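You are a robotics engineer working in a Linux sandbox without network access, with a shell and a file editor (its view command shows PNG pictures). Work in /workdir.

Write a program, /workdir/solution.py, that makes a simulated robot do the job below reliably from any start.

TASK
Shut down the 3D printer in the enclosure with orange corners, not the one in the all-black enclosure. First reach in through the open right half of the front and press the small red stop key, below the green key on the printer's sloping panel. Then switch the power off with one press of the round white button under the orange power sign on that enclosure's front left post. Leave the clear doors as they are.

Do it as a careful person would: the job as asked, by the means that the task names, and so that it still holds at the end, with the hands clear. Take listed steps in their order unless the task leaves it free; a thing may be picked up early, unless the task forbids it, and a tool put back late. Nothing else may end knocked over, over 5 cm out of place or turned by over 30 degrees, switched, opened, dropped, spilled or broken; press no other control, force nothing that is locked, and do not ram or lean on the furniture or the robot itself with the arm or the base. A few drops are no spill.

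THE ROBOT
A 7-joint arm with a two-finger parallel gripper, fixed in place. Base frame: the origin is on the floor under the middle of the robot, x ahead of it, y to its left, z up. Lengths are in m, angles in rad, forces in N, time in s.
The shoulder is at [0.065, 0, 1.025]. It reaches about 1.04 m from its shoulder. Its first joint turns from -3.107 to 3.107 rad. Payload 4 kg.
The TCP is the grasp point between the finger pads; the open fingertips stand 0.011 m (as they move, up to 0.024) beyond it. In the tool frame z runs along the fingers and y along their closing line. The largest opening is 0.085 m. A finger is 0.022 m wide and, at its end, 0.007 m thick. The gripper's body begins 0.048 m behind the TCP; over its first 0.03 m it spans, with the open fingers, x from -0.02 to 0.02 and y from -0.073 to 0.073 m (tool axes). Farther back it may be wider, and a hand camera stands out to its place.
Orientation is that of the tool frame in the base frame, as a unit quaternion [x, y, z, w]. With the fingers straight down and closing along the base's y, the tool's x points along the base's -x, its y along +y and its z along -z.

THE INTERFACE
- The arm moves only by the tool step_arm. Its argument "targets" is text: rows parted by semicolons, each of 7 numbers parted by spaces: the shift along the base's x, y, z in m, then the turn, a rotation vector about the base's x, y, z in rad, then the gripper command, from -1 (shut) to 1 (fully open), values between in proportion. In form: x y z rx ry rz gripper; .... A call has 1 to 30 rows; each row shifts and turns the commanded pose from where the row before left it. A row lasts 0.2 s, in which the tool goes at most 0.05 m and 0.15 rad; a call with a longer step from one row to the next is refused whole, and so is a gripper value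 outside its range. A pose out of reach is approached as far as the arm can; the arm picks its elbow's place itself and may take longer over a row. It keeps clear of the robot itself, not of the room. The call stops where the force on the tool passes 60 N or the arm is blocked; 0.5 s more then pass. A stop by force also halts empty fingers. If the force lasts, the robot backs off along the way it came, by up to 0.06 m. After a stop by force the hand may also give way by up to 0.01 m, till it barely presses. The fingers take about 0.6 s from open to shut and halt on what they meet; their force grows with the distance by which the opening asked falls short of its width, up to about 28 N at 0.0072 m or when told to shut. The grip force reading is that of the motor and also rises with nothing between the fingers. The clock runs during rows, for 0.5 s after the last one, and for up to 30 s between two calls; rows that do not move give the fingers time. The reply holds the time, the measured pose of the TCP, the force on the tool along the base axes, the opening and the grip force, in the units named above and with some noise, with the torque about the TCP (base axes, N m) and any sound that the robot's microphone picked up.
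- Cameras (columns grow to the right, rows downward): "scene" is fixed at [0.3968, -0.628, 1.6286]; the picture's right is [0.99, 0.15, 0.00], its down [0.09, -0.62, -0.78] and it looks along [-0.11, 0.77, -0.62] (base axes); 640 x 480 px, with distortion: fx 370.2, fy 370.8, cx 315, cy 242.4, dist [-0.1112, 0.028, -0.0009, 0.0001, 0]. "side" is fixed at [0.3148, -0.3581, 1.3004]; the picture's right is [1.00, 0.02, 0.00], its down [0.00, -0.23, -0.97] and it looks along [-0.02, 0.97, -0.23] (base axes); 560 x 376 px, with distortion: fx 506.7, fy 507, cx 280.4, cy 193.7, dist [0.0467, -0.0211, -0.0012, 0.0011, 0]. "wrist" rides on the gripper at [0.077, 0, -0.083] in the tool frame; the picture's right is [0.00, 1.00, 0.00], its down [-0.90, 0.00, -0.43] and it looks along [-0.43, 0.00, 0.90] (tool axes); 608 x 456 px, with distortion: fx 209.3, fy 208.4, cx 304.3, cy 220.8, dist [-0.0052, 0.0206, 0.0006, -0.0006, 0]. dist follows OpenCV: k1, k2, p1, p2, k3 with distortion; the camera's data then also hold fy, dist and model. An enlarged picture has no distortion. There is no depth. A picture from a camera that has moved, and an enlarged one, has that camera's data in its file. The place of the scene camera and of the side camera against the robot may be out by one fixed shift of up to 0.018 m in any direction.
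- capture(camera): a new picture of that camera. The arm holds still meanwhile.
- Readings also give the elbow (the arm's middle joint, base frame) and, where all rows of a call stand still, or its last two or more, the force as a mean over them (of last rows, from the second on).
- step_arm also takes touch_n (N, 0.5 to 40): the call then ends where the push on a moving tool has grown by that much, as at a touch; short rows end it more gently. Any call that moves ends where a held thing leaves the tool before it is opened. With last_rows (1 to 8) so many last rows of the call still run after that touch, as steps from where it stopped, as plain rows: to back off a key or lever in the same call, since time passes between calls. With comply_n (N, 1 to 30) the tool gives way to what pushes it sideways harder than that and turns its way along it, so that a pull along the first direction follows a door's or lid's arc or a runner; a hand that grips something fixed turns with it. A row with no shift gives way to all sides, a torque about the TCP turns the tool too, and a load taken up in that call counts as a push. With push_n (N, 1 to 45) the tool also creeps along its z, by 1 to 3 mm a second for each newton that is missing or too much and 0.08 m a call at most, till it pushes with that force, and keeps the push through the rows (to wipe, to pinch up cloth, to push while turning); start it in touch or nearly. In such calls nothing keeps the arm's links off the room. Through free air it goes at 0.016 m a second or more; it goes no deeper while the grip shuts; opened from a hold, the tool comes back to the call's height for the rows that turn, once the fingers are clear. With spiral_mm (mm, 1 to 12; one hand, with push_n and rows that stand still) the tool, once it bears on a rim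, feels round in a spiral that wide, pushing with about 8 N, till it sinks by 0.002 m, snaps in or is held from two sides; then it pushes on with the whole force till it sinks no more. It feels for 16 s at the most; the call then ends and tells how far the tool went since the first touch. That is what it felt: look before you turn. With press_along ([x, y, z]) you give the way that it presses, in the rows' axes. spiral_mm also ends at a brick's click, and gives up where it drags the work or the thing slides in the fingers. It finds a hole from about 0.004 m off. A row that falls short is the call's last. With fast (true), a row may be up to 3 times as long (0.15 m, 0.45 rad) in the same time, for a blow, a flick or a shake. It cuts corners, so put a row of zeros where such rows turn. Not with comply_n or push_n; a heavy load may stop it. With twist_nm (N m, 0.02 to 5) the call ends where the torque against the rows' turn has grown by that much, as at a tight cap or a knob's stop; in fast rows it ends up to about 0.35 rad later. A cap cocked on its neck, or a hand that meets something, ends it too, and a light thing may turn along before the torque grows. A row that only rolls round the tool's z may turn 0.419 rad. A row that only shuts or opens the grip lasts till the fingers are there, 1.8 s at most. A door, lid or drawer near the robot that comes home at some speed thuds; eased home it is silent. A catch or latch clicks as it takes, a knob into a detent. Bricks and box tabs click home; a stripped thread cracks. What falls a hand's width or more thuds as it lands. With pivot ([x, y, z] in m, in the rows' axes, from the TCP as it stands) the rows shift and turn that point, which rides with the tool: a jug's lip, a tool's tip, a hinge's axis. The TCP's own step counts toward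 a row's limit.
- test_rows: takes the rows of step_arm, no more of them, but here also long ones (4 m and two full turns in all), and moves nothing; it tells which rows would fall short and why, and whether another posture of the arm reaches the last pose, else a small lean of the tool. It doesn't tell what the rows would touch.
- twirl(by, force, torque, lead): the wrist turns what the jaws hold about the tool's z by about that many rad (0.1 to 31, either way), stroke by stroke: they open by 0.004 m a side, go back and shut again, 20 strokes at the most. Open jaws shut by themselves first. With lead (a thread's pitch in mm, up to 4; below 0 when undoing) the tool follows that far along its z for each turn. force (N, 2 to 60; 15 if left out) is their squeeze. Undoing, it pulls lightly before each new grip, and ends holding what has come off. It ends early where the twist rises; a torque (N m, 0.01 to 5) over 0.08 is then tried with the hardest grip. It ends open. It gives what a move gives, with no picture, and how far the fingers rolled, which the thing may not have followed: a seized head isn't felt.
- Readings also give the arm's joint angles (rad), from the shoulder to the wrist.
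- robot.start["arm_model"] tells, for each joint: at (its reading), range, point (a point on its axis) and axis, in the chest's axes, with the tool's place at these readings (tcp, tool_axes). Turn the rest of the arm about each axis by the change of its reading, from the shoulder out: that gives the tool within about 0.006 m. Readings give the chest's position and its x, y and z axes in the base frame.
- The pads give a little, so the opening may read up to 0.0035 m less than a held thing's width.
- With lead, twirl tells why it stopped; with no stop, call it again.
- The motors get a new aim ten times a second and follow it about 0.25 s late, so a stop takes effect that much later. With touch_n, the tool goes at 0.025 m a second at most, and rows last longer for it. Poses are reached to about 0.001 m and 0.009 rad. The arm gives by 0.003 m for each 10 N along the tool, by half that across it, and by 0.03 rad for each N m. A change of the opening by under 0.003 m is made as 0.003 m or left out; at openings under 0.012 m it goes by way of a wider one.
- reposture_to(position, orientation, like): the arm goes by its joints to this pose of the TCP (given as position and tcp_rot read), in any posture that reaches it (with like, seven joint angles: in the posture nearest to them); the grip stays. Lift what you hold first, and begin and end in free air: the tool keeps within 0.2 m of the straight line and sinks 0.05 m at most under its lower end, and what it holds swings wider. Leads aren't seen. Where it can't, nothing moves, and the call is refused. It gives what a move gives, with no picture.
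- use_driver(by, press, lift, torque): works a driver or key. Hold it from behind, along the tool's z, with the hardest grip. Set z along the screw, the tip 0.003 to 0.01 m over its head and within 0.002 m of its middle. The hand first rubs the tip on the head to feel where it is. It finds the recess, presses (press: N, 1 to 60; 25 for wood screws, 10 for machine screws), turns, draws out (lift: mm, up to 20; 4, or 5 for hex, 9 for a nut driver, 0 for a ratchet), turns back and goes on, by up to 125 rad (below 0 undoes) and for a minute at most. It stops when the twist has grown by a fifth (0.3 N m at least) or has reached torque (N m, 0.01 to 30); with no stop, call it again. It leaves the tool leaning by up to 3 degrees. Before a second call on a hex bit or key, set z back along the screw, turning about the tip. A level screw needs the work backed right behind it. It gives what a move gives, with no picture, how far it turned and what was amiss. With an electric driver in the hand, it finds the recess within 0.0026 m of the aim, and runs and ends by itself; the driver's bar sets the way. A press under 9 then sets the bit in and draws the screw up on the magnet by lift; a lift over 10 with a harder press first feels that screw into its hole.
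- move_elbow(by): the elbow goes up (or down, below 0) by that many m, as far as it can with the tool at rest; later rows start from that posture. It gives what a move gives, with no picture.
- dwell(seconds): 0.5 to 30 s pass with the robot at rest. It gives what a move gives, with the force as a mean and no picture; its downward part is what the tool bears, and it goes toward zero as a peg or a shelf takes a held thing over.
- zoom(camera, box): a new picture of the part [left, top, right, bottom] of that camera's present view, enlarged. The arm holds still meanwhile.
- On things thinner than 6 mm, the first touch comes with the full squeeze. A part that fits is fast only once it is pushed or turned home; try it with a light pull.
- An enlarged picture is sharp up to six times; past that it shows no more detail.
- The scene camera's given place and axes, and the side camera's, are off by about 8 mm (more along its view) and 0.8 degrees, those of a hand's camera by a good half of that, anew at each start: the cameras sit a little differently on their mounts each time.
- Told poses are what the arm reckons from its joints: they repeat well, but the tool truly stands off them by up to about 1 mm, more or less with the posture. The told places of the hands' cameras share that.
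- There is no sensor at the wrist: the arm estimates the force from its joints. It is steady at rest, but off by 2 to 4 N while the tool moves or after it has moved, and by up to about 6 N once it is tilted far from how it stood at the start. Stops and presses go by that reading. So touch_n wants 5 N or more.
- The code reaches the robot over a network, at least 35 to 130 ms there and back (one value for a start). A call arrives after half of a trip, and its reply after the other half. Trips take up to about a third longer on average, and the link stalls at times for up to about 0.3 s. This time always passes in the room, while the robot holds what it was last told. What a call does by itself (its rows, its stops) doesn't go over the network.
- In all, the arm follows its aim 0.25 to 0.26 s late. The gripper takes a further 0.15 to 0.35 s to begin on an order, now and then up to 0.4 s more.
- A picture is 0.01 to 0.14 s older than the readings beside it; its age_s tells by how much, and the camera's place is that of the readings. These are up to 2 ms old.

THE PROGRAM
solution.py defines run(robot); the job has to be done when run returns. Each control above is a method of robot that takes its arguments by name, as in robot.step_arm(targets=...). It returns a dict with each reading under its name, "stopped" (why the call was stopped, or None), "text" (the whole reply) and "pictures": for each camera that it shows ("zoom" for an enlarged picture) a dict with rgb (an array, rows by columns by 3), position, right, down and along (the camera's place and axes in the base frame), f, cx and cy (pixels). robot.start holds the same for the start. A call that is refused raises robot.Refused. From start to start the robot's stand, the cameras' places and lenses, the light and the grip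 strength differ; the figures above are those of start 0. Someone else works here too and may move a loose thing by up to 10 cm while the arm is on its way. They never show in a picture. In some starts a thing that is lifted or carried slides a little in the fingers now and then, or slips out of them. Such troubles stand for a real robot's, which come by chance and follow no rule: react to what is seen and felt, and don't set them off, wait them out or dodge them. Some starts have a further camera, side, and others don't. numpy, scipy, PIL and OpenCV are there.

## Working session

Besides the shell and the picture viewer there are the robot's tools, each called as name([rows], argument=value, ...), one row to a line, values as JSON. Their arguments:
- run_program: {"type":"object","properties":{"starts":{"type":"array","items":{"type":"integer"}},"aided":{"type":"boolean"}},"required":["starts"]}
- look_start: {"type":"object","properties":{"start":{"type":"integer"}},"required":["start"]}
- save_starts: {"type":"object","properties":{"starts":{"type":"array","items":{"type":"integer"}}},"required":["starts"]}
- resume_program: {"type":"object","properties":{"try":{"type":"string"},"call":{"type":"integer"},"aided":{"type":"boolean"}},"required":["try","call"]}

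Start 0 reads:
clock: 0.0
position: [0.0373, 0.3742, 1.152]
tcp_rot: [-0.001, 1.0, 0.001, 0.0]
ft_force: [0.0, 0.0, 0.0]
moment: [0.0, 0.0, 0.0]
opening: 0.0852
grip_force: 0.0
joint angles: [1.642, 0.145, 0.019, 1.361, -0.003, 1.634, 1.518]
elbow: [0.061, 0.0612, 1.4409]
chest position: [-0.0, -0.0, 1.0247]
chest axes: [[1.0, 0.0, 0.0], [0.0, 1.0, 0.0], [0.0, 0.0, 1.0]]
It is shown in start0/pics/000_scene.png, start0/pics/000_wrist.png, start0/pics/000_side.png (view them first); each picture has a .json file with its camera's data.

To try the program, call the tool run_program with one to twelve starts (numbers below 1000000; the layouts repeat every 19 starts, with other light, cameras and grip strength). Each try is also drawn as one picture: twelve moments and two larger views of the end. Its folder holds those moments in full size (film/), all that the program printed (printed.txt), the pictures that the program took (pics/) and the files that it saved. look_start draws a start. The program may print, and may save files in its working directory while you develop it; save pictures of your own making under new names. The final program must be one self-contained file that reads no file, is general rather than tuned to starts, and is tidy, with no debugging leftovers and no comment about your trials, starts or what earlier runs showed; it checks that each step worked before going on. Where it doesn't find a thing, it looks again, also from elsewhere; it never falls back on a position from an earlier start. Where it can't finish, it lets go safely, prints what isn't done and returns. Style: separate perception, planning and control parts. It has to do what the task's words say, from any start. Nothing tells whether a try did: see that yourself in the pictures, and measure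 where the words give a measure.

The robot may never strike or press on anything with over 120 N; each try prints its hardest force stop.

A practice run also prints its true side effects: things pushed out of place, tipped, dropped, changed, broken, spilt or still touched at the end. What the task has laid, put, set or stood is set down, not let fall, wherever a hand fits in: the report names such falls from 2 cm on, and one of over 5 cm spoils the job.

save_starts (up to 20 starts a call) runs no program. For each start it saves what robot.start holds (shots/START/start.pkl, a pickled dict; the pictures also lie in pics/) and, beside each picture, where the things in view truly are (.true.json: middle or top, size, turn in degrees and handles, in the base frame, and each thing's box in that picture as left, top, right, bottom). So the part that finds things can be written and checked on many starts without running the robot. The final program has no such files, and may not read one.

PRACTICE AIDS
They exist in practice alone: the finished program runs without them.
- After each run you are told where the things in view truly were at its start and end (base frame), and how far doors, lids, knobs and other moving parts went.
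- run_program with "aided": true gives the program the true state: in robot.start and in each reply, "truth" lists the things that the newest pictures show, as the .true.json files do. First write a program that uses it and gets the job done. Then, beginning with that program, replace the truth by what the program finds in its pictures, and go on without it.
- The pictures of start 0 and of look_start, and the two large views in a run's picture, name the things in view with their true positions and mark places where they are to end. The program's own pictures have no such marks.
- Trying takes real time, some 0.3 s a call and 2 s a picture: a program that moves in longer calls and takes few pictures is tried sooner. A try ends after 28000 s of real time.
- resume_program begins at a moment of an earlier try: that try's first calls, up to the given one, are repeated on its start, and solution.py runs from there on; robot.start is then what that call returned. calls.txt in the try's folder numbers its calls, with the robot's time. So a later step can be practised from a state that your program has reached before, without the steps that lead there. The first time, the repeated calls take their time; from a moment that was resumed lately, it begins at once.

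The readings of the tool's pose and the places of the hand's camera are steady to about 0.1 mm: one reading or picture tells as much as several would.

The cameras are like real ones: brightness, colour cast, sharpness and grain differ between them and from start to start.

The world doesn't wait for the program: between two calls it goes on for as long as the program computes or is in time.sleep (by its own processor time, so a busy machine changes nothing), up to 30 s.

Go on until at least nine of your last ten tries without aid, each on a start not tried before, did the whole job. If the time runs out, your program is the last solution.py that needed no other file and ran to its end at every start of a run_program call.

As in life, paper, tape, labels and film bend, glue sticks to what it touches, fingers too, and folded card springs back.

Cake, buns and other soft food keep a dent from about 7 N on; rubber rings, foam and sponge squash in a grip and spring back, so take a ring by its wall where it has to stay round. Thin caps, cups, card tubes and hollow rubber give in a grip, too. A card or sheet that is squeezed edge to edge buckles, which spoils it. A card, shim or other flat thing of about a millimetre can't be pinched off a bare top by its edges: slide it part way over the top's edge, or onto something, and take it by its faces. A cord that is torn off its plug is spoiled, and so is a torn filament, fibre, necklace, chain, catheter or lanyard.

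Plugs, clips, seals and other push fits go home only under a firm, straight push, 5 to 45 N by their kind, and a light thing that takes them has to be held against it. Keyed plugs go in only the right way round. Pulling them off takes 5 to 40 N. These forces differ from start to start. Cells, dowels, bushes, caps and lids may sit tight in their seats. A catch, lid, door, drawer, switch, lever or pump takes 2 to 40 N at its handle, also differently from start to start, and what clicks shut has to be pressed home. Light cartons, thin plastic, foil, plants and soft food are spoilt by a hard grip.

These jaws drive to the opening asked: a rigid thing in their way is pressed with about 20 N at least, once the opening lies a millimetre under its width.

```bash
cd /workdir; ls -laR . | head -50; for f in start0/pics/*.json; do echo $f; cat $f; echo; done; nproc; free -g; python3 -c "import cv2, scipy, numpy; print(cv2.__version__, scipy.__version__, numpy.__version__)"
```

```text
.:
total 16
drwxr-xr-x  4 agent agent 4096 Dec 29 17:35 .
drwxr-xr-x 22 root  root  4096 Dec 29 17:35 ..
drwxr-xr-x  2 agent agent 4096 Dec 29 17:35 pics
drwxr-xr-x  3 agent agent 4096 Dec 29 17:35 start0

./pics:
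total 8
drwxr-xr-x 2 agent agent 4096 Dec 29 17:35 .
drwxr-xr-x 4 agent agent 4096 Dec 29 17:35 ..

./start0:
total 12
drwxr-xr-x 3 agent agent 4096 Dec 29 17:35 .
drwxr-xr-x 4 agent agent 4096 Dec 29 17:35 ..
drwxr-xr-x 2 agent agent 4096 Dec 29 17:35 pics

./start0/pics:
total 1088
drwxr-xr-x 2 agent agent   4096 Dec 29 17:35 .
drwxr-xr-x 3 agent agent   4096 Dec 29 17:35 ..
-rw-r--r-- 1 agent agent    275 Jan  1  1970 000_scene.json
-rw-r--r-- 1 agent agent 415758 Jan  1  1970 000_scene.png
-rw-r--r-- 1 agent agent    276 Jan  1  1970 000_side.json
-rw-r--r-- 1 agent agent 294567 Jan  1  1970 000_side.png
-rw-r--r-- 1 agent agent    276 Jan  1  1970 000_wrist.json
-rw-r--r-- 1 agent agent 377106 Jan  1  1970 000_wrist.png
start0/pics/000_scene.json
{"position": [0.3968, -0.628, 1.6286], "right": [0.9893, 0.1462, 0.0], "down": [0.0911, -0.6167, -0.7819], "along": [-0.1143, 0.7735, -0.6234], "f": 370.2, "cx": 315.0, "cy": 242.4, "fy": 370.8, "dist": [-0.1112, 0.028, -0.0009, 0.0001, 0], "model": "radial", "age_s": 0.101}
start0/pics/000_side.json
{"position": [0.3148, -0.3581, 1.3004], "right": [0.9998, 0.0198, 0.0], "down": [0.0045, -0.2258, -0.9742], "along": [-0.0192, 0.974, -0.2258], "f": 506.7, "cx": 280.4, "cy": 193.7, "fy": 507.0, "dist": [0.0467, -0.0211, -0.0012, 0.0011, 0], "model": "radial", "age_s": 0.116}
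start0/pics/000_wrist.json
{"position": [-0.0397, 0.3734, 1.2354], "right": [-0.0012, 1.0, 0.0037], "down": [0.9033, -0.0006, 0.4289], "along": [0.4289, 0.0038, -0.9033], "f": 209.3, "cx": 304.3, "cy": 220.8, "fy": 208.4, "dist": [-0.0052, 0.0206, 0.0006, -0.0006, 0], "model": "radial", "age_s": 0.111}
2
               total        used        free      shared  buff/cache   available
Mem:               3           0           3           0           0           3
Swap:              0           0           0
4.12.0 1.16.1 2.3.5
```

View /workdir/start0/pics/000_scene.png

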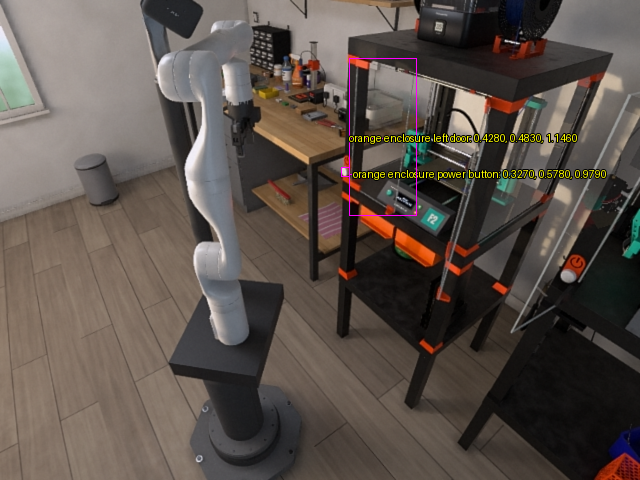

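View /workdir/start0/pics/000_wrist.png

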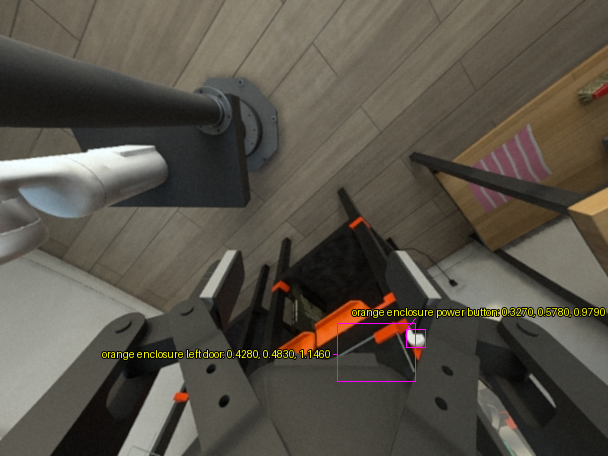

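View /workdir/start0/pics/000_side.png

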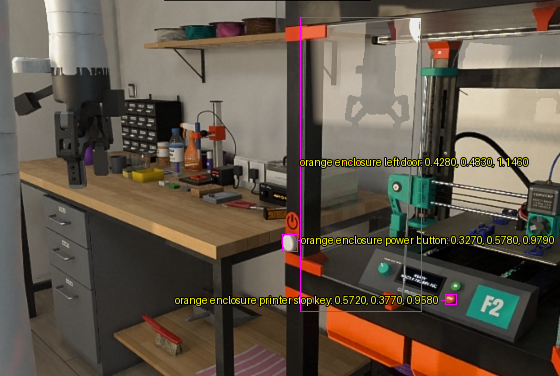

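save_starts(starts=[0,1,2,3,4,5,6,7,8,9,10,11,12,13,14,15,16,17,18])

```text
shots/0: start.pkl, pics/000_scene.true.json, pics/000_wrist.true.json, pics/000_side.true.json
shots/1: start.pkl, pics/000_scene.true.json, pics/000_wrist.true.json, pics/000_side.true.json
shots/2: start.pkl, pics/000_scene.true.json, pics/000_wrist.true.json, pics/000_side.true.json
shots/3: start.pkl, pics/000_scene.true.json, pics/000_wrist.true.json, pics/000_side.true.json
shots/4: start.pkl, pics/000_scene.true.json, pics/000_wrist.true.json, pics/000_side.true.json
shots/5: start.pkl, pics/000_scene.true.json, pics/000_wrist.true.json, pics/000_side.true.json
shots/6: start.pkl, pics/000_scene.true.json, pics/000_wrist.true.json, pics/000_side.true.json
shots/7: start.pkl, pics/000_scene.true.json, pics/000_wrist.true.json, pics/000_side.true.json
shots/8: start.pkl, pics/000_scene.true.json, pics/000_wrist.true.json, pics/000_side.true.json
shots/9: start.pkl, pics/000_scene.true.json, pics/000_wrist.true.json, pics/000_side.true.json
shots/10: start.pkl, pics/000_scene.true.json, pics/000_wrist.true.json, pics/000_side.true.json
shots/11: start.pkl, pics/000_scene.true.json, pics/000_wrist.true.json, pics/000_side.true.json
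shots/12: start.pkl, pics/000_scene.true.json, pics/000_wrist.true.json, pics/000_side.true.json
shots/13: start.pkl, pics/000_scene.true.json, pics/000_wrist.true.json, pics/000_side.true.json
shots/14: start.pkl, pics/000_scene.true.json, pics/000_wrist.true.json, pics/000_side.true.json
shots/15: start.pkl, pics/000_scene.true.json, pics/000_wrist.true.json, pics/000_side.true.json
shots/16: start.pkl, pics/000_scene.true.json, pics/000_wrist.true.json, pics/000_side.true.json
shots/17: start.pkl, pics/000_scene.true.json, pics/000_wrist.true.json, pics/000_side.true.json
shots/18: start.pkl, pics/000_scene.true.json, pics/000_wrist.true.json, pics/000_side.true.json
```

```bash
cd /workdir; ls shots/0 shots/0/pics; cat shots/0/pics/*.true.json; python3 -c "
import pickle
d=pickle.load(open('shots/0/start.pkl','rb'))
for k,v in d.items():
    if k=='pictures':
        for c,p in v.items(): print(c,{a:(b.shape if a=='rgb' else b) for a,b in p.items()})
    else: print(k,':',v)
"
```

```text
shots/0:
pics
start.pkl

shots/0/pics:
000_scene.json
000_scene.png
000_scene.true.json
000_side.json
000_side.png
000_side.true.json
000_wrist.json
000_wrist.png
000_wrist.true.json
{"time_s": 0.0, "things": [{"name": "orange enclosure printer stop key", "centre": [0.572, 0.377, 0.958], "handles": [[0.571, 0.376, 0.959]], "moves": "slides", "axis": [0.52, 0.52, -0.68], "now": -0.0, "shut_open": [0.0, 0.002]}, {"name": "orange enclosure power button", "centre": [0.327, 0.578, 0.979], "handles": [[0.323, 0.573, 0.979]], "moves": "slides", "axis": [0.71, 0.71, 0.0], "now": -0.0, "shut_open": [0.0, 0.003], "box": [341, 167, 349, 176]}, {"name": "orange enclosure left door", "centre": [0.428, 0.483, 1.146], "handles": [[0.486, 0.398, 0.936]], "moves": "turns", "axis": [0.0, 0.0, -1.0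], "pivot": [0.352, 0.559, 0.93], "now": 0.0, "shut_open": [0.0, 130.0], "box": [349, 58, 416, 215]}]}{"time_s": 0.0, "things": [{"name": "orange enclosure printer stop key", "centre": [0.572, 0.377, 0.958], "handles": [[0.571, 0.376, 0.959]], "moves": "slides", "axis": [0.52, 0.52, -0.68], "now": -0.0, "shut_open": [0.0, 0.002], "box": [445, 294, 456, 304]}, {"name": "orange enclosure power button", "centre": [0.327, 0.578, 0.979], "handles": [[0.323, 0.573, 0.979]], "moves": "slides", "axis": [0.71, 0.71, 0.0], "now": -0.0, "shut_open": [0.0, 0.003], "box": [282, 234, 297, 251]}, {"name": "orange enclosure left door", "centre": [0.428, 0.483, 1.146], "handles": [[0.486, 0.398, 0.936]], "moves": "turns", "axis": [0.0, 0.0, -1.0], "pivot": [0.352, 0.559, 0.93], "now": 0.0, "shut_open": [0.0, 130.0], "box": [300, 17, 421, 311]}]}{"time_s": 0.0, "things": [{"name": "orange enclosure printer stop key", "centre": [0.572, 0.377, 0.958], "handles": [[0.571, 0.376, 0.959]], "moves": "slides", "axis": [0.52, 0.52, -0.68], "now": -0.0, "shut_open": [0.0, 0.002]}, {"name": "orange enclosure power button", "centre": [0.327, 0.578, 0.979], "handles": [[0.323, 0.573, 0.979]], "moves": "slides", "axis": [0.71, 0.71, 0.0], "now": -0.0, "shut_open": [0.0, 0.003], "box": [406, 329, 425, 347]}, {"name": "orange enclosure left door", "centre": [0.428, 0.483, 1.146], "handles": [[0.486, 0.398, 0.936]], "moves": "turns", "axis": [0.0, 0.0, -1.0], "pivot": [0.352, 0.559, 0.93], "now": 0.0, "shut_open": [0.0, 130.0], "box": [337, 323, 415, 381]}]}stopped : None
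text : clock: 0.0
position: [0.0373, 0.3742, 1.152]
tcp_rot: [-0.001, 1.0, 0.001, 0.0]
ft_force: [0.0, 0.0, 0.0]
moment: [0.0, 0.0, 0.0]
opening: 0.0852
grip_force: 0.0
joint angles: [1.642, 0.145, 0.019, 1.361, -0.003, 1.634, 1.518]
elbow: [0.061, 0.0612, 1.4409]
chest position: [-0.0, -0.0, 1.0247]
chest axes: [[1.0, 0.0, 0.0], [0.0, 1.0, 0.0], [0.0, 0.0, 1.0]]
clock : 0.0
position : [0.0373, 0.3742, 1.152]
tcp_rot : [-0.001, 1.0, 0.001, 0.0]
ft_force : [0.0, 0.0, 0.0]
moment : [0.0, 0.0, 0.0]
opening : 0.0852
grip_force : 0.0
joint angles : [1.642, 0.145, 0.019, 1.361, -0.003, 1.634, 1.518]
elbow : [0.061, 0.0612, 1.4409]
chest position : [-0.0, -0.0, 1.0247]
chest axes : [[1.0, 0.0, 0.0], [0.0, 1.0, 0.0], [0.0, 0.0, 1.0]]
scene {'position': array([ 0.3968, -0.628 ,  1.6286]), 'right': array([0.9893, 0.1462, 0.    ]), 'down': array([ 0.0911, -0.6167, -0.7819]), 'along': array([-0.1143,  0.7735, -0.6234]), 'f': 370.2, 'cx': 315.0, 'cy': 242.4, 'fy': 370.8, 'dist': array([-1.112e-01,  2.800e-02, -9.000e-04,  1.000e-04,  0.000e+00]), 'model': 'radial', 'age_s': 0.101, 'rgb': (480, 640, 3)}
wrist {'position': array([-0.0397,  0.3734,  1.2354]), 'right': array([-0.0012,  1.    ,  0.0037]), 'down': array([ 9.033e-01, -6.000e-04,  4.289e-01]), 'along': array([ 0.4289,  0.0038, -0.9033]), 'f': 209.3, 'cx': 304.3, 'cy': 220.8, 'fy': 208.4, 'dist': array([-0.0052,  0.0206,  0.0006, -0.0006,  0.    ]), 'model': 'radial', 'age_s': 0.111, 'rgb': (456, 608, 3)}
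side {'position': array([ 0.3148, -0.3581,  1.3004]), 'right': array([0.9998, 0.0198, 0.    ]), 'down': array([ 0.0045, -0.2258, -0.9742]), 'along': array([-0.0192,  0.974 , -0.2258]), 'f': 506.7, 'cx': 280.4, 'cy': 193.7, 'fy': 507.0, 'dist': array([ 0.0467, -0.0211, -0.0012,  0.0011,  0.    ]), 'model': 'radial', 'age_s': 0.116, 'rgb': (376, 560, 3)}
arm_model : {'at': [1.64288, 0.14416, 0.01937, 1.36188, -0.00349, 1.63363, 1.51879], 'range': [[-3.05433, 3.05433], [-2.19911, 2.19911], [-3.05433, 3.05433], [0.03491, 2.53073], [-3.05433, 3.05433], [-2.04204, 2.04204], [-3.05433, 3.05433]], 'point': [[0.06, 0.0, -0.1284], [0.0654, 0.0004, 0.0], [0.0695, 0.031, 0.2082], [0.061, 0.0608, 0.4164], [0.0436, 0.2681, 0.4299], [0.0378, 0.3737, 0.4367], [0.0375, 0.374, 0.2693]], 'axis': [[0.0, 0.0, 1.0], [-0.9974, -0.072, 0.0], [0.0103, -0.1432, -0.9896], [-0.9986, -0.0529, -0.0028], [0.053, -0.9965, -0.0647], [-0.9986, -0.0531, 0.0007], [0.0008, -0.002, 1.0]], 'slides': [False, False, False, False, False, False, False], 'tcp': [0.0374, 0.3743, 0.1272], 'tool_axes': [[-1.0, -0.0012, 0.0008], [-0.0012, 1.0, 0.002], [-0.0008, 0.002, -1.0]]}
```

```bash
cd /workdir; python3 -c "
import pickle,json,glob,numpy as np
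for s in range(19):
    d=pickle.load(open(f'shots/{s}/start.pkl','rb'))
    t=json.load(open(f'shots/{s}/pics/000_scene.true.json'))['things']
    print(s,d['position'],d['tcp_rot'],d['joint angles'],d['chest position'],list(d['pictures']))
    print('   scene',d['pictures']['scene']['position'],d['pictures']['scene']['along'],d['pictures']['scene']['f'], 'side',d['pictures'].get('side',{}).get('position'),d['pictures'].get('side',{}).get('f'),'wrist f',d['pictures']['wrist']['f'],d['pictures']['wrist']['rgb'].shape)
    for x in t: print('    ',x['name'],x['centre'],x.get('handles'),x.get('axis'),x.get('pivot'),x.get('now'),x.get('box'))
"
python3 -c "
import cv2,numpy as np
for cam in ['scene','side','wrist']:
  ims=[]
  for s in range(19):
    im=cv2.imread(f'/workdir/shots/{s}/pics/000_{cam}.png')
    im=cv2.resize(im,(640,480)) if im is not None else np.zeros((480,640,3),np.uint8)
    cv2.putText(im,str(s),(10,30),0,1,(0,255,255),2)
    ims.append(im)
  ims+= [np.zeros_like(ims[0])]*5
  for k in range(4):
    g=ims[k*6:k*6+6]
    cv2.imwrite(f'/tmp/{cam}{k}.png',np.vstack([np.hstack(g[:3]),np.hstack(g[3:])]))
"
```

```text
0 [0.0373, 0.3742, 1.152] [-0.001, 1.0, 0.001, 0.0] [1.642, 0.145, 0.019, 1.361, -0.003, 1.634, 1.518] [-0.0, -0.0, 1.0247] ['scene', 'wrist', 'side']
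   scene [ 0.3968 -0.628   1.6286] [-0.1143  0.7735 -0.6234] 370.2 side [ 0.3148 -0.3581  1.3004] 506.7 wrist f 209.3 (456, 608, 3)
     orange enclosure printer stop key [0.572, 0.377, 0.958] [[0.571, 0.376, 0.959]] [0.52, 0.52, -0.68] None -0.0 None
     orange enclosure power button [0.327, 0.578, 0.979] [[0.323, 0.573, 0.979]] [0.71, 0.71, 0.0] None -0.0 [341, 167, 349, 176]
     orange enclosure left door [0.428, 0.483, 1.146] [[0.486, 0.398, 0.936]] [0.0, 0.0, -1.0] [0.352, 0.559, 0.93] 0.0 [349, 58, 416, 215]
1 [0.2291, 0.2982, 1.2011] [0.0, 1.0, -0.001, 0.0] [1.08, 0.086, 0.033, 1.272, -0.002, 1.785, 2.094] [-0.0001, -0.0, 1.0248] ['scene', 'wrist', 'side']
   scene [ 0.3969 -0.4739  1.4755] [-0.1086  0.919  -0.3791] 371.9 side [-0.3628  0.6555  1.2968] 506.7 wrist f 209.3 (456, 608, 3)
     orange enclosure printer stop key [0.501, 0.377, 0.958] [[0.5, 0.376, 0.959]] [0.52, 0.52, -0.68] None -0.0 [395, 302, 402, 308]
     orange enclosure power button [0.256, 0.578, 0.979] [[0.252, 0.573, 0.979]] [0.71, 0.71, 0.0] None -0.0 [310, 255, 319, 266]
     orange enclosure left door [0.357, 0.483, 1.146] [[0.415, 0.398, 0.936]] [0.0, 0.0, -1.0] [0.281, 0.559, 0.93] 0.0 [320, 132, 384, 309]
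     orange enclosure printer dial [0.419, 0.467, 0.969] [[0.418, 0.466, 0.971]] [0.52, 0.52, -0.68] [0.422, 0.471, 0.965] -50.0 [362, 279, 371, 288]
     orange enclosure printer start key [0.512, 0.388, 0.974] [[0.511, 0.386, 0.976]] [0.52, 0.52, -0.68] None -0.0 [400, 295, 405, 300]
     orange enclosure right door [0.568, 0.142, 1.146] [[0.562, 0.039, 0.936]] [0.0, 0.0, 1.0] [0.594, 0.246, 0.93] 121.0 [433, 152, 478, 421]
2 [0.3735, 0.0515, 1.1515] [0.0, 1.0, 0.0, 0.002] [1.916, -0.349, 1.306, 1.541, 0.34, 1.686, 2.555] [0.0, 0.0001, 1.0249] ['scene', 'wrist', 'side']
   scene [ 0.2211 -0.4757  1.4715] [ 0.0406  0.8544 -0.518 ] 378.5 side [-0.3124  0.5356  1.3245] 506.7 wrist f 209.3 (456, 608, 3)
     orange enclosure printer stop key [0.572, 0.306, 0.958] [[0.571, 0.305, 0.959]] [0.52, 0.52, -0.68] None -0.0 [434, 247, 440, 253]
     orange enclosure power button [0.327, 0.507, 0.979] [[0.323, 0.503, 0.979]] [0.71, 0.71, 0.0] None -0.0 [330, 204, 341, 216]
     orange enclosure right door [0.639, 0.072, 1.146] [[0.633, -0.031, 0.936]] [0.0, 0.0, 1.0] [0.665, 0.176, 0.93] 121.0 [487, 90, 603, 360]
     orange enclosure left door [0.427, 0.412, 1.146] [[0.486, 0.327, 0.936]] [0.0, 0.0, -1.0] [0.352, 0.488, 0.93] 0.0 [341, 71, 436, 254]
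     orange enclosure printer start key [0.583, 0.317, 0.974] [[0.582, 0.316, 0.976]] [0.52, 0.52, -0.68] None -0.0 [438, 240, 444, 245]
     orange enclosure printer dial [0.49, 0.397, 0.969] [[0.488, 0.395, 0.971]] [0.52, 0.52, -0.68] [0.493, 0.4, 0.965] -50.0 None
     orange enclosure light key [0.683, 0.256, 1.347] [[0.682, 0.255, 1.347]] [0.71, 0.71, 0.0] None -0.0 [525, 94, 531, 100]
3 [0.0523, 0.3722, 1.1511] [0.0, 1.0, -0.001, 0.0] [1.618, 0.14, 0.035, 1.37, -0.005, 1.634, 1.56] [-0.0001, -0.0001, 1.0247] ['scene', 'wrist', 'side']
   scene [ 0.4024 -0.4777  1.6286] [ 0.0852  0.781  -0.6187] 333.3 side [ 0.5724 -0.297   1.3853] 506.7 wrist f 209.3 (456, 608, 3)
     orange enclosure printer stop key [0.537, 0.342, 0.958] [[0.536, 0.341, 0.959]] [0.52, 0.52, -0.68] None -0.0 None
     orange enclosure power button [0.292, 0.542, 0.979] [[0.288, 0.538, 0.979]] [0.71, 0.71, 0.0] None -0.0 [252, 205, 260, 214]
     orange enclosure left door [0.392, 0.448, 1.146] [[0.451, 0.362, 0.936]] [0.0, 0.0, -1.0] [0.317, 0.523, 0.93] 0.0 [247, 98, 311, 250]
     orange enclosure printer dial [0.454, 0.432, 0.969] [[0.453, 0.43, 0.971]] [0.52, 0.52, -0.68] [0.458, 0.435, 0.965] -50.0 [300, 223, 307, 230]
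4 [0.4154, 0.1139, 1.1513] [0.0, 1.0, 0.0, 0.0] [-0.387, 0.236, -0.916, 1.346, 0.187, 1.649, 2.641] [0.0001, -0.0001, 1.0248] ['scene', 'wrist', 'side']
   scene [0.0641 0.4937 1.4623] [ 0.4953 -0.2217 -0.84  ] 278.0 side [-0.2924  0.4928  1.4133] 506.7 wrist f 209.3 (456, 608, 3)
     orange enclosure printer stop key [0.572, 0.377, 0.958] [[0.571, 0.376, 0.959]] [0.52, 0.52, -0.68] None -0.0 [272, 180, 278, 186]
     orange enclosure power button [0.327, 0.578, 0.979] [[0.323, 0.574, 0.979]] [0.71, 0.71, 0.0] None -0.0 [208, 281, 223, 299]
     orange enclosure right door [0.639, 0.143, 1.146] [[0.633, 0.039, 0.936]] [0.0, 0.0, 1.0] [0.665, 0.246, 0.93] 121.0 [302, -12, 421, 158]
     orange enclosure printer start key [0.583, 0.388, 0.974] [[0.581, 0.387, 0.976]] [0.52, 0.52, -0.68] None -0.0 None
     orange enclosure left door [0.427, 0.483, 1.146] [[0.486, 0.398, 0.936]] [0.0, 0.0, -1.0] [0.352, 0.559, 0.93] 0.0 [84, -12, 286, 289]
     orange enclosure light key [0.683, 0.327, 1.347] [[0.682, 0.326, 1.347]] [0.71, 0.71, 0.0] None -0.0 None
     orange enclosure printer dial [0.49, 0.467, 0.969] [[0.488, 0.466, 0.971]] [0.52, 0.52, -0.68] [0.493, 0.471, 0.965] -50.0 [243, 209, 254, 220]
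5 [0.3343, 0.2929, 1.1761] [-0.001, 1.0, 0.0, 0.0] [0.826, 0.216, 0.016, 1.194, -0.003, 1.73, 2.332] [0.0001, -0.0, 1.0248] ['scene', 'wrist', 'side']
   scene [ 0.4054 -0.6269  1.4705] [ 0.1883  0.8096 -0.5559] 287.3 side [ 0.3592 -0.3601  1.2851] 506.7 wrist f 209.3 (456, 608, 3)
     orange enclosure printer stop key [0.501, 0.377, 0.958] [[0.5, 0.376, 0.959]] [0.52, 0.52, -0.68] None -0.0 None
     orange enclosure power button [0.256, 0.578, 0.979] [[0.252, 0.574, 0.979]] [0.71, 0.71, 0.0] None -0.0 [209, 183, 216, 192]
     orange enclosure left door [0.357, 0.483, 1.146] [[0.415, 0.398, 0.936]] [0.0, 0.0, -1.0] [0.281, 0.559, 0.93] 0.0 [206, 89, 261, 213]
     orange enclosure right door [0.568, 0.143, 1.146] [[0.562, 0.039, 0.936]] [0.0, 0.0, 1.0] [0.594, 0.246, 0.93] 121.0 [300, 94, 313, 263]
     orange enclosure printer dial [0.419, 0.467, 0.969] [[0.418, 0.466, 0.971]] [0.52, 0.52, -0.68] [0.422, 0.471, 0.965] -50.0 None
     orange enclosure printer start key [0.512, 0.388, 0.974] [[0.511, 0.387, 0.976]] [0.52, 0.52, -0.68] None -0.0 None
     orange enclosure light key [0.612, 0.327, 1.347] [[0.611, 0.326, 1.347]] [0.71, 0.71, 0.0] None -0.0 None
     orange nozzle drawer [0.444, 0.522, 0.84] [[0.376, 0.454, 0.829]] [-0.71, -0.71, 0.0] None 0.0 [232, 212, 264, 234]
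     orange tool drawer [0.57, 0.396, 0.84] [[0.502, 0.328, 0.829]] [-0.71, -0.71, 0.0] None 0.0 [264, 223, 307, 247]
     blue cable clamp [0.616, 0.569, 1.005] None None None None [289, 171, 301, 180]
     orange enclosure print head [0.697, 0.516, 1.062] None [0.71, -0.71, 0.0] None 0.078 None
     unfinished blue print [0.684, 0.497, 0.998] None None None None None
     filament feed tube [0.738, 0.471, 1.242] None None None None [328, 90, 344, 128]
6 [0.0874, 0.3659, 1.1517] [-0.001, 1.0, 0.0, 0.0] [1.504, 0.126, 0.016, 1.386, -0.002, 1.63, 1.653] [0.0002, 0.0001, 1.0248] ['scene', 'wrist', 'side']
   scene [ 0.3865 -0.6286  1.4733] [-0.4752  0.7526 -0.4559] 287.6 side [ 0.4307 -0.4264  1.2418] 506.7 wrist f 209.3 (456, 608, 3)
     orange enclosure printer stop key [0.572, 0.306, 0.958] [[0.571, 0.305, 0.959]] [0.52, 0.52, -0.68] None -0.0 [521, 283, 526, 288]
     orange enclosure power button [0.327, 0.507, 0.979] [[0.323, 0.503, 0.979]] [0.71, 0.71, 0.0] None -0.0 [452, 233, 460, 241]
     orange enclosure left door [0.427, 0.412, 1.146] [[0.486, 0.327, 0.936]] [0.0, 0.0, -1.0] [0.352, 0.488, 0.93] 0.0 [456, 135, 545, 284]
     orange enclosure printer dial [0.49, 0.397, 0.969] [[0.488, 0.395, 0.971]] [0.52, 0.52, -0.68] [0.493, 0.4, 0.965] -50.0 [494, 260, 501, 267]
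7 [0.1856, 0.3272, 1.199] [0.0, 1.0, 0.0, 0.0] [1.237, 0.101, 0.044, 1.262, -0.005, 1.778, 1.946] [0.0002, 0.0, 1.0247] ['scene', 'wrist', 'side']
   scene [ 0.3916 -0.6236  1.4797] [-0.2961  0.9269 -0.2307] 328.5 side [ 0.3846 -0.3941  1.2882] 506.7 wrist f 209.3 (456, 608, 3)
     orange enclosure printer stop key [0.537, 0.342, 0.958] [[0.536, 0.341, 0.959]] [0.52, 0.52, -0.68] None -0.0 None
     orange enclosure power button [0.292, 0.542, 0.979] [[0.288, 0.538, 0.979]] [0.71, 0.71, 0.0] None -0.0 [381, 301, 388, 310]
     orange enclosure left door [0.392, 0.448, 1.146] [[0.451, 0.362, 0.936]] [0.0, 0.0, -1.0] [0.317, 0.523, 0.93] 0.0 [388, 200, 448, 350]
     orange enclosure printer dial [0.454, 0.432, 0.969] [[0.453, 0.43, 0.971]] [0.52, 0.52, -0.68] [0.458, 0.435, 0.965] -50.0 [426, 324, 433, 331]
     orange enclosure printer start key [0.547, 0.352, 0.974] [[0.546, 0.351, 0.976]] [0.52, 0.52, -0.68] None -0.0 None
8 [0.2815, 0.2491, 1.1507] [0.001, 1.0, 0.0, -0.001] [0.843, 0.047, 0.005, 1.477, -0.002, 1.62, 2.302] [0.0, 0.0, 1.0247] ['scene', 'wrist', 'side']
   scene [0.0715 0.4966 1.4679] [ 0.7543 -0.1205 -0.6453] 342.4 side [-0.3819  0.4048  1.3006] 506.7 wrist f 209.3 (456, 608, 3)
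     orange enclosure printer stop key [0.572, 0.377, 0.958] [[0.571, 0.376, 0.959]] [0.52, 0.52, -0.68] None -0.0 [332, 269, 339, 276]
     orange enclosure power button [0.327, 0.578, 0.979] [[0.323, 0.574, 0.979]] [0.71, 0.71, 0.0] None -0.0 [228, 375, 249, 397]
     orange enclosure left door [0.427, 0.483, 1.146] [[0.486, 0.398, 0.936]] [0.0, 0.0, -1.0] [0.352, 0.559, 0.93] 0.0 [198, 77, 344, 388]
     orange enclosure printer dial [0.49, 0.467, 0.969] [[0.488, 0.466, 0.971]] [0.52, 0.52, -0.68] [0.493, 0.471, 0.965] -50.0 [292, 298, 304, 309]
     orange enclosure right door [0.639, 0.143, 1.146] [[0.633, 0.039, 0.936]] [0.0, 0.0, 1.0] [0.665, 0.246, 0.93] 121.0 [376, 52, 545, 256]
     orange enclosure printer start key [0.583, 0.388, 0.974] [[0.581, 0.387, 0.976]] [0.52, 0.52, -0.68] None -0.0 None
9 [0.1331, 0.352, 1.1507] [-0.001, 1.0, 0.0, 0.0] [1.358, 0.11, -0.003, 1.407, 0.0, 1.627, 1.78] [0.0001, -0.0, 1.0249] ['scene', 'wrist', 'side']
   scene [ 0.3909 -0.631   1.4671] [-0.3186  0.6674 -0.6731] 319.1 side [ 0.5033 -0.3186  1.3025] 506.7 wrist f 209.3 (456, 608, 3)
     orange enclosure printer stop key [0.501, 0.377, 0.958] [[0.5, 0.376, 0.959]] [0.52, 0.52, -0.68] None -0.0 None
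     orange enclosure power button [0.256, 0.578, 0.979] [[0.252, 0.574, 0.979]] [0.71, 0.71, 0.0] None -0.0 [414, 123, 421, 133]
     orange enclosure left door [0.357, 0.483, 1.146] [[0.415, 0.398, 0.936]] [0.0, 0.0, -1.0] [0.281, 0.559, 0.93] 0.0 [415, 8, 508, 172]
     orange enclosure printer dial [0.419, 0.467, 0.969] [[0.418, 0.466, 0.971]] [0.52, 0.52, -0.68] [0.422, 0.471, 0.965] -50.0 [454, 147, 461, 155]
     orange enclosure printer start key [0.512, 0.388, 0.974] [[0.511, 0.387, 0.976]] [0.52, 0.52, -0.68] None -0.0 None
10 [0.3654, 0.0906, 1.1513] [0.0, 1.0, 0.0, 0.0] [-0.901, 0.408, -1.733, 1.485, 0.407, 1.714, 2.354] [0.0, -0.0001, 1.0248] ['scene', 'wrist', 'side']
   scene [ 0.2165 -0.6218  1.4849] [-0.1248  0.9911 -0.0466] 331.6 side [-0.3932  0.3812  1.2707] 506.7 wrist f 209.3 (456, 608, 3)
     orange enclosure printer stop key [0.572, 0.306, 0.958] [[0.571, 0.305, 0.959]] [0.52, 0.52, -0.68] None -0.0 [474, 401, 479, 407]
     orange enclosure power button [0.327, 0.507, 0.979] [[0.323, 0.503, 0.979]] [0.71, 0.71, 0.0] None -0.0 [383, 362, 392, 372]
     orange enclosure right door [0.639, 0.072, 1.146] [[0.633, -0.031, 0.936]] [0.0, 0.0, 1.0] [0.665, 0.176, 0.93] 121.0 [525, 270, 576, 493]
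     orange enclosure left door [0.427, 0.412, 1.146] [[0.486, 0.327, 0.936]] [0.0, 0.0, -1.0] [0.352, 0.488, 0.93] 0.0 [392, 260, 457, 411]
     orange enclosure printer start key [0.583, 0.317, 0.974] [[0.582, 0.316, 0.976]] [0.52, 0.52, -0.68] None -0.0 [477, 394, 482, 399]
     orange enclosure printer dial [0.49, 0.397, 0.969] [[0.488, 0.395, 0.971]] [0.52, 0.52, -0.68] [0.493, 0.4, 0.965] -50.0 [437, 382, 445, 390]
11 [0.0028, 0.3761, 1.1952] [-0.001, 1.0, 0.001, 0.0] [1.145, 0.251, -0.812, 1.168, 0.187, 1.794, 1.243] [-0.0001, 0.0002, 1.0249] ['scene', 'wrist', 'side']
   scene [ 0.0629 -0.6313  1.4691] [ 0.4506  0.6575 -0.6038] 336.9 side [ 0.3552 -0.3939  1.2597] 506.7 wrist f 209.3 (456, 608, 3)
     orange enclosure printer stop key [0.537, 0.342, 0.958] [[0.536, 0.341, 0.959]] [0.52, 0.52, -0.68] None -0.0 None
     orange enclosure power button [0.292, 0.542, 0.979] [[0.288, 0.538, 0.979]] [0.71, 0.71, 0.0] None -0.0 [174, 159, 184, 169]
     orange enclosure left door [0.392, 0.448, 1.146] [[0.451, 0.362, 0.936]] [0.0, 0.0, -1.0] [0.317, 0.523, 0.93] 0.0 [155, 38, 249, 186]
12 [0.2453, 0.2853, 1.1722] [0.0, 1.0, 0.001, 0.001] [1.021, 0.065, 0.033, 1.388, -0.002, 1.688, 2.154] [-0.0, 0.0001, 1.0248] ['scene', 'wrist', 'side']
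   scene [ 0.4051 -0.6221  1.4884] [0.1807 0.9809 0.0716] 299.7 side [-0.6804  0.4998  1.489 ] 506.7 wrist f 209.3 (456, 608, 3)
     orange enclosure printer stop key [0.572, 0.377, 0.958] [[0.571, 0.376, 0.959]] [0.52, 0.52, -0.68] None -0.0 None
     orange enclosure power button [0.327, 0.578, 0.979] [[0.323, 0.573, 0.979]] [0.71, 0.71, 0.0] None -0.0 [238, 388, 245, 397]
     orange enclosure left door [0.428, 0.483, 1.146] [[0.486, 0.398, 0.936]] [0.0, 0.0, -1.0] [0.352, 0.559, 0.93] 0.0 [244, 294, 292, 427]
     orange enclosure printer dial [0.49, 0.467, 0.969] [[0.488, 0.466, 0.971]] [0.52, 0.52, -0.68] [0.493, 0.471, 0.965] -50.0 [282, 402, 288, 409]
     orange enclosure printer start key [0.583, 0.388, 0.974] [[0.582, 0.386, 0.976]] [0.52, 0.52, -0.68] None -0.0 None
     orange enclosure right door [0.639, 0.142, 1.146] [[0.633, 0.039, 0.936]] [0.0, 0.0, 1.0] [0.665, 0.246, 0.93] 121.0 [345, 302, 367, 498]
13 [0.1816, 0.3292, 1.1514] [-0.001, 1.0, 0.0, 0.0] [1.201, 0.089, -0.012, 1.429, 0.0, 1.625, 1.929] [-0.0001, 0.0001, 1.0248] ['scene', 'wrist', 'side']
   scene [ 0.4077 -0.4737  1.4787] [ 0.2682  0.9264 -0.2644] 370.4 side [ 0.5543 -0.3091  1.2524] 506.7 wrist f 209.3 (456, 608, 3)
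     orange enclosure printer stop key [0.501, 0.377, 0.958] [[0.5, 0.376, 0.959]] [0.52, 0.52, -0.68] None -0.0 [259, 349, 265, 354]
     orange enclosure power button [0.256, 0.578, 0.979] [[0.252, 0.574, 0.979]] [0.71, 0.71, 0.0] None -0.0 [165, 316, 176, 327]
     orange enclosure left door [0.357, 0.483, 1.146] [[0.415, 0.398, 0.936]] [0.0, 0.0, -1.0] [0.281, 0.559, 0.93] 0.0 [161, 189, 237, 363]
     orange enclosure printer dial [0.419, 0.467, 0.969] [[0.418, 0.466, 0.971]] [0.52, 0.52, -0.68] [0.422, 0.471, 0.965] -50.0 [223, 332, 232, 340]
     orange enclosure printer start key [0.512, 0.388, 0.974] [[0.511, 0.387, 0.976]] [0.52, 0.52, -0.68] None -0.0 [262, 341, 268, 346]
     orange enclosure right door [0.568, 0.143, 1.146] [[0.562, 0.039, 0.936]] [0.0, 0.0, 1.0] [0.594, 0.246, 0.93] 121.0 [304, 200, 327, 455]
14 [0.3764, 0.0141, 1.1992] [0.0, 1.0, 0.001, 0.001] [2.086, -0.59, 1.107, 1.374, 0.576, 1.988, 2.342] [-0.0002, -0.0, 1.0247] ['scene', 'wrist', 'side']
   scene [ 0.2196 -0.6253  1.4721] [-0.0147  0.8674 -0.4974] 322.9 side [-0.6488  0.4282  1.4902] 506.7 wrist f 209.3 (456, 608, 3)
     orange enclosure printer stop key [0.572, 0.306, 0.958] [[0.571, 0.305, 0.959]] [0.52, 0.52, -0.68] None -0.0 None
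     orange enclosure power button [0.327, 0.507, 0.979] [[0.323, 0.503, 0.979]] [0.71, 0.71, 0.0] None -0.0 [343, 195, 352, 205]
     orange enclosure right door [0.639, 0.072, 1.146] [[0.633, -0.031, 0.936]] [0.0, 0.0, 1.0] [0.665, 0.176, 0.93] 121.0 [462, 103, 543, 310]
     orange enclosure left door [0.427, 0.412, 1.146] [[0.486, 0.327, 0.936]] [0.0, 0.0, -1.0] [0.352, 0.488, 0.93] 0.0 [352, 89, 416, 236]
     orange enclosure printer start key [0.583, 0.317, 0.974] [[0.582, 0.316, 0.976]] [0.52, 0.52, -0.68] None -0.0 None
15 [0.2365, 0.2925, 1.1514] [0.0, 1.0, 0.0, 0.0] [1.019, 0.066, -0.005, 1.454, 0.0, 1.621, 2.119] [0.0, 0.0001, 1.0247] ['scene', 'wrist', 'side']
   scene [ 0.4029 -0.6261  1.4711] [ 0.1009  0.841  -0.5315] 337.5 side [-0.4183  0.4322  1.2552] 506.7 wrist f 209.3 (456, 608, 3)
     orange enclosure printer stop key [0.537, 0.342, 0.958] [[0.536, 0.341, 0.959]] [0.52, 0.52, -0.68] None -0.0 None
     orange enclosure power button [0.292, 0.542, 0.979] [[0.288, 0.538, 0.979]] [0.71, 0.71, 0.0] None -0.0 [235, 181, 243, 190]
     orange enclosure left door [0.392, 0.448, 1.146] [[0.451, 0.363, 0.936]] [0.0, 0.0, -1.0] [0.317, 0.523, 0.93] 0.0 [230, 69, 293, 219]
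     orange enclosure printer dial [0.454, 0.432, 0.969] [[0.453, 0.431, 0.971]] [0.52, 0.52, -0.68] [0.458, 0.435, 0.965] -50.0 [282, 195, 288, 203]
     orange enclosure printer start key [0.547, 0.352, 0.974] [[0.546, 0.351, 0.976]] [0.52, 0.52, -0.68] None -0.0 None
     orange enclosure right door [0.604, 0.107, 1.146] [[0.597, 0.004, 0.936]] [0.0, 0.0, 1.0] [0.629, 0.211, 0.93] 121.0 [343, 81, 362, 285]
     orange nozzle drawer [0.479, 0.487, 0.84] [[0.411, 0.419, 0.829]] [-0.71, -0.71, 0.0] None 0.0 [260, 217, 296, 244]
16 [0.2384, 0.2913, 1.1513] [-0.001, 1.0, 0.0, 0.0] [1.009, 0.065, -0.009, 1.454, 0.0, 1.621, 2.124] [-0.0001, 0.0001, 1.0248] ['scene', 'wrist', 'side']
   scene [ 0.4078 -0.4806  1.4669] [ 0.2714  0.6815 -0.6796] 296.3 side [-0.451   0.3278  1.2502] 506.7 wrist f 209.3 (456, 608, 3)
     orange enclosure printer stop key [0.501, 0.377, 0.958] [[0.5, 0.376, 0.959]] [0.52, 0.52, -0.68] None -0.0 None
     orange enclosure power button [0.256, 0.578, 0.979] [[0.252, 0.574, 0.979]] [0.71, 0.71, 0.0] None -0.0 [159, 156, 168, 166]
     orange enclosure left door [0.357, 0.483, 1.146] [[0.415, 0.398, 0.936]] [0.0, 0.0, -1.0] [0.281, 0.559, 0.93] 0.0 [121, 27, 229, 191]
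     orange enclosure printer dial [0.419, 0.467, 0.969] [[0.418, 0.466, 0.971]] [0.52, 0.52, -0.68] [0.422, 0.471, 0.965] -50.0 [210, 165, 217, 173]
     orange enclosure printer start key [0.512, 0.388, 0.974] [[0.511, 0.387, 0.976]] [0.52, 0.52, -0.68] None -0.0 None
     orange enclosure right door [0.568, 0.143, 1.146] [[0.562, 0.039, 0.936]] [0.0, 0.0, 1.0] [0.594, 0.246, 0.93] 121.0 [266, 36, 299, 252]
     orange nozzle drawer [0.444, 0.522, 0.84] [[0.376, 0.454, 0.829]] [-0.71, -0.71, 0.0] None 0.0 [191, 189, 232, 213]
17 [0.0245, 0.375, 1.1953] [-0.001, 1.0, 0.001, 0.0] [1.354, 0.188, -0.405, 1.187, 0.075, 1.78, 1.405] [-0.0, -0.0001, 1.0247] ['scene', 'wrist', 'side']
   scene [ 0.0678 -0.4784  1.4808] [ 0.6235  0.7585 -0.1892] 281.7 side [ 0.2964 -0.4246  1.3045] 506.7 wrist f 209.3 (456, 608, 3)
     orange enclosure printer stop key [0.572, 0.306, 0.958] [[0.571, 0.305, 0.959]] [0.52, 0.52, -0.68] None -0.0 None
     orange enclosure power button [0.327, 0.507, 0.979] [[0.323, 0.503, 0.979]] [0.71, 0.71, 0.0] None -0.0 [195, 323, 205, 333]
     orange enclosure left door [0.427, 0.412, 1.146] [[0.486, 0.327, 0.936]] [0.0, 0.0, -1.0] [0.352, 0.488, 0.93] 0.0 [199, 220, 267, 348]
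18 [0.3763, 0.0095, 1.2113] [0.001, 1.0, 0.001, 0.0] [1.944, -0.426, 1.253, 1.328, 0.431, 1.92, 2.578] [-0.0001, -0.0001, 1.0251] ['scene', 'wrist', 'side']
   scene [ 0.2316 -0.6265  1.4751] [ 0.4072  0.8245 -0.3928] 296.0 side [-0.367   0.4856  1.2456] 506.7 wrist f 209.3 (456, 608, 3)
     orange enclosure printer stop key [0.537, 0.342, 0.958] [[0.536, 0.341, 0.959]] [0.52, 0.52, -0.68] None -0.0 None
     orange enclosure power button [0.292, 0.542, 0.979] [[0.288, 0.538, 0.979]] [0.71, 0.71, 0.0] None -0.0 [192, 246, 200, 254]
     orange enclosure right door [0.604, 0.107, 1.146] [[0.597, 0.004, 0.936]] [0.0, 0.0, 1.0] [0.629, 0.211, 0.93] 121.0 [302, 153, 329, 316]
     orange enclosure light key [0.648, 0.292, 1.347] [[0.646, 0.29, 1.347]] [0.71, 0.71, 0.0] None -0.0 None
     orange enclosure left door [0.392, 0.448, 1.146] [[0.451, 0.363, 0.936]] [0.0, 0.0, -1.0] [0.317, 0.523, 0.93] 0.0 [185, 149, 252, 273]
     black enclosure left door [0.816, -0.048, 1.23] [[0.726, -0.113, 1.174]] [0.0, 0.0, -1.0] [0.895, 0.01, 0.969] 99.0 [383, 111, 425, 313]
```

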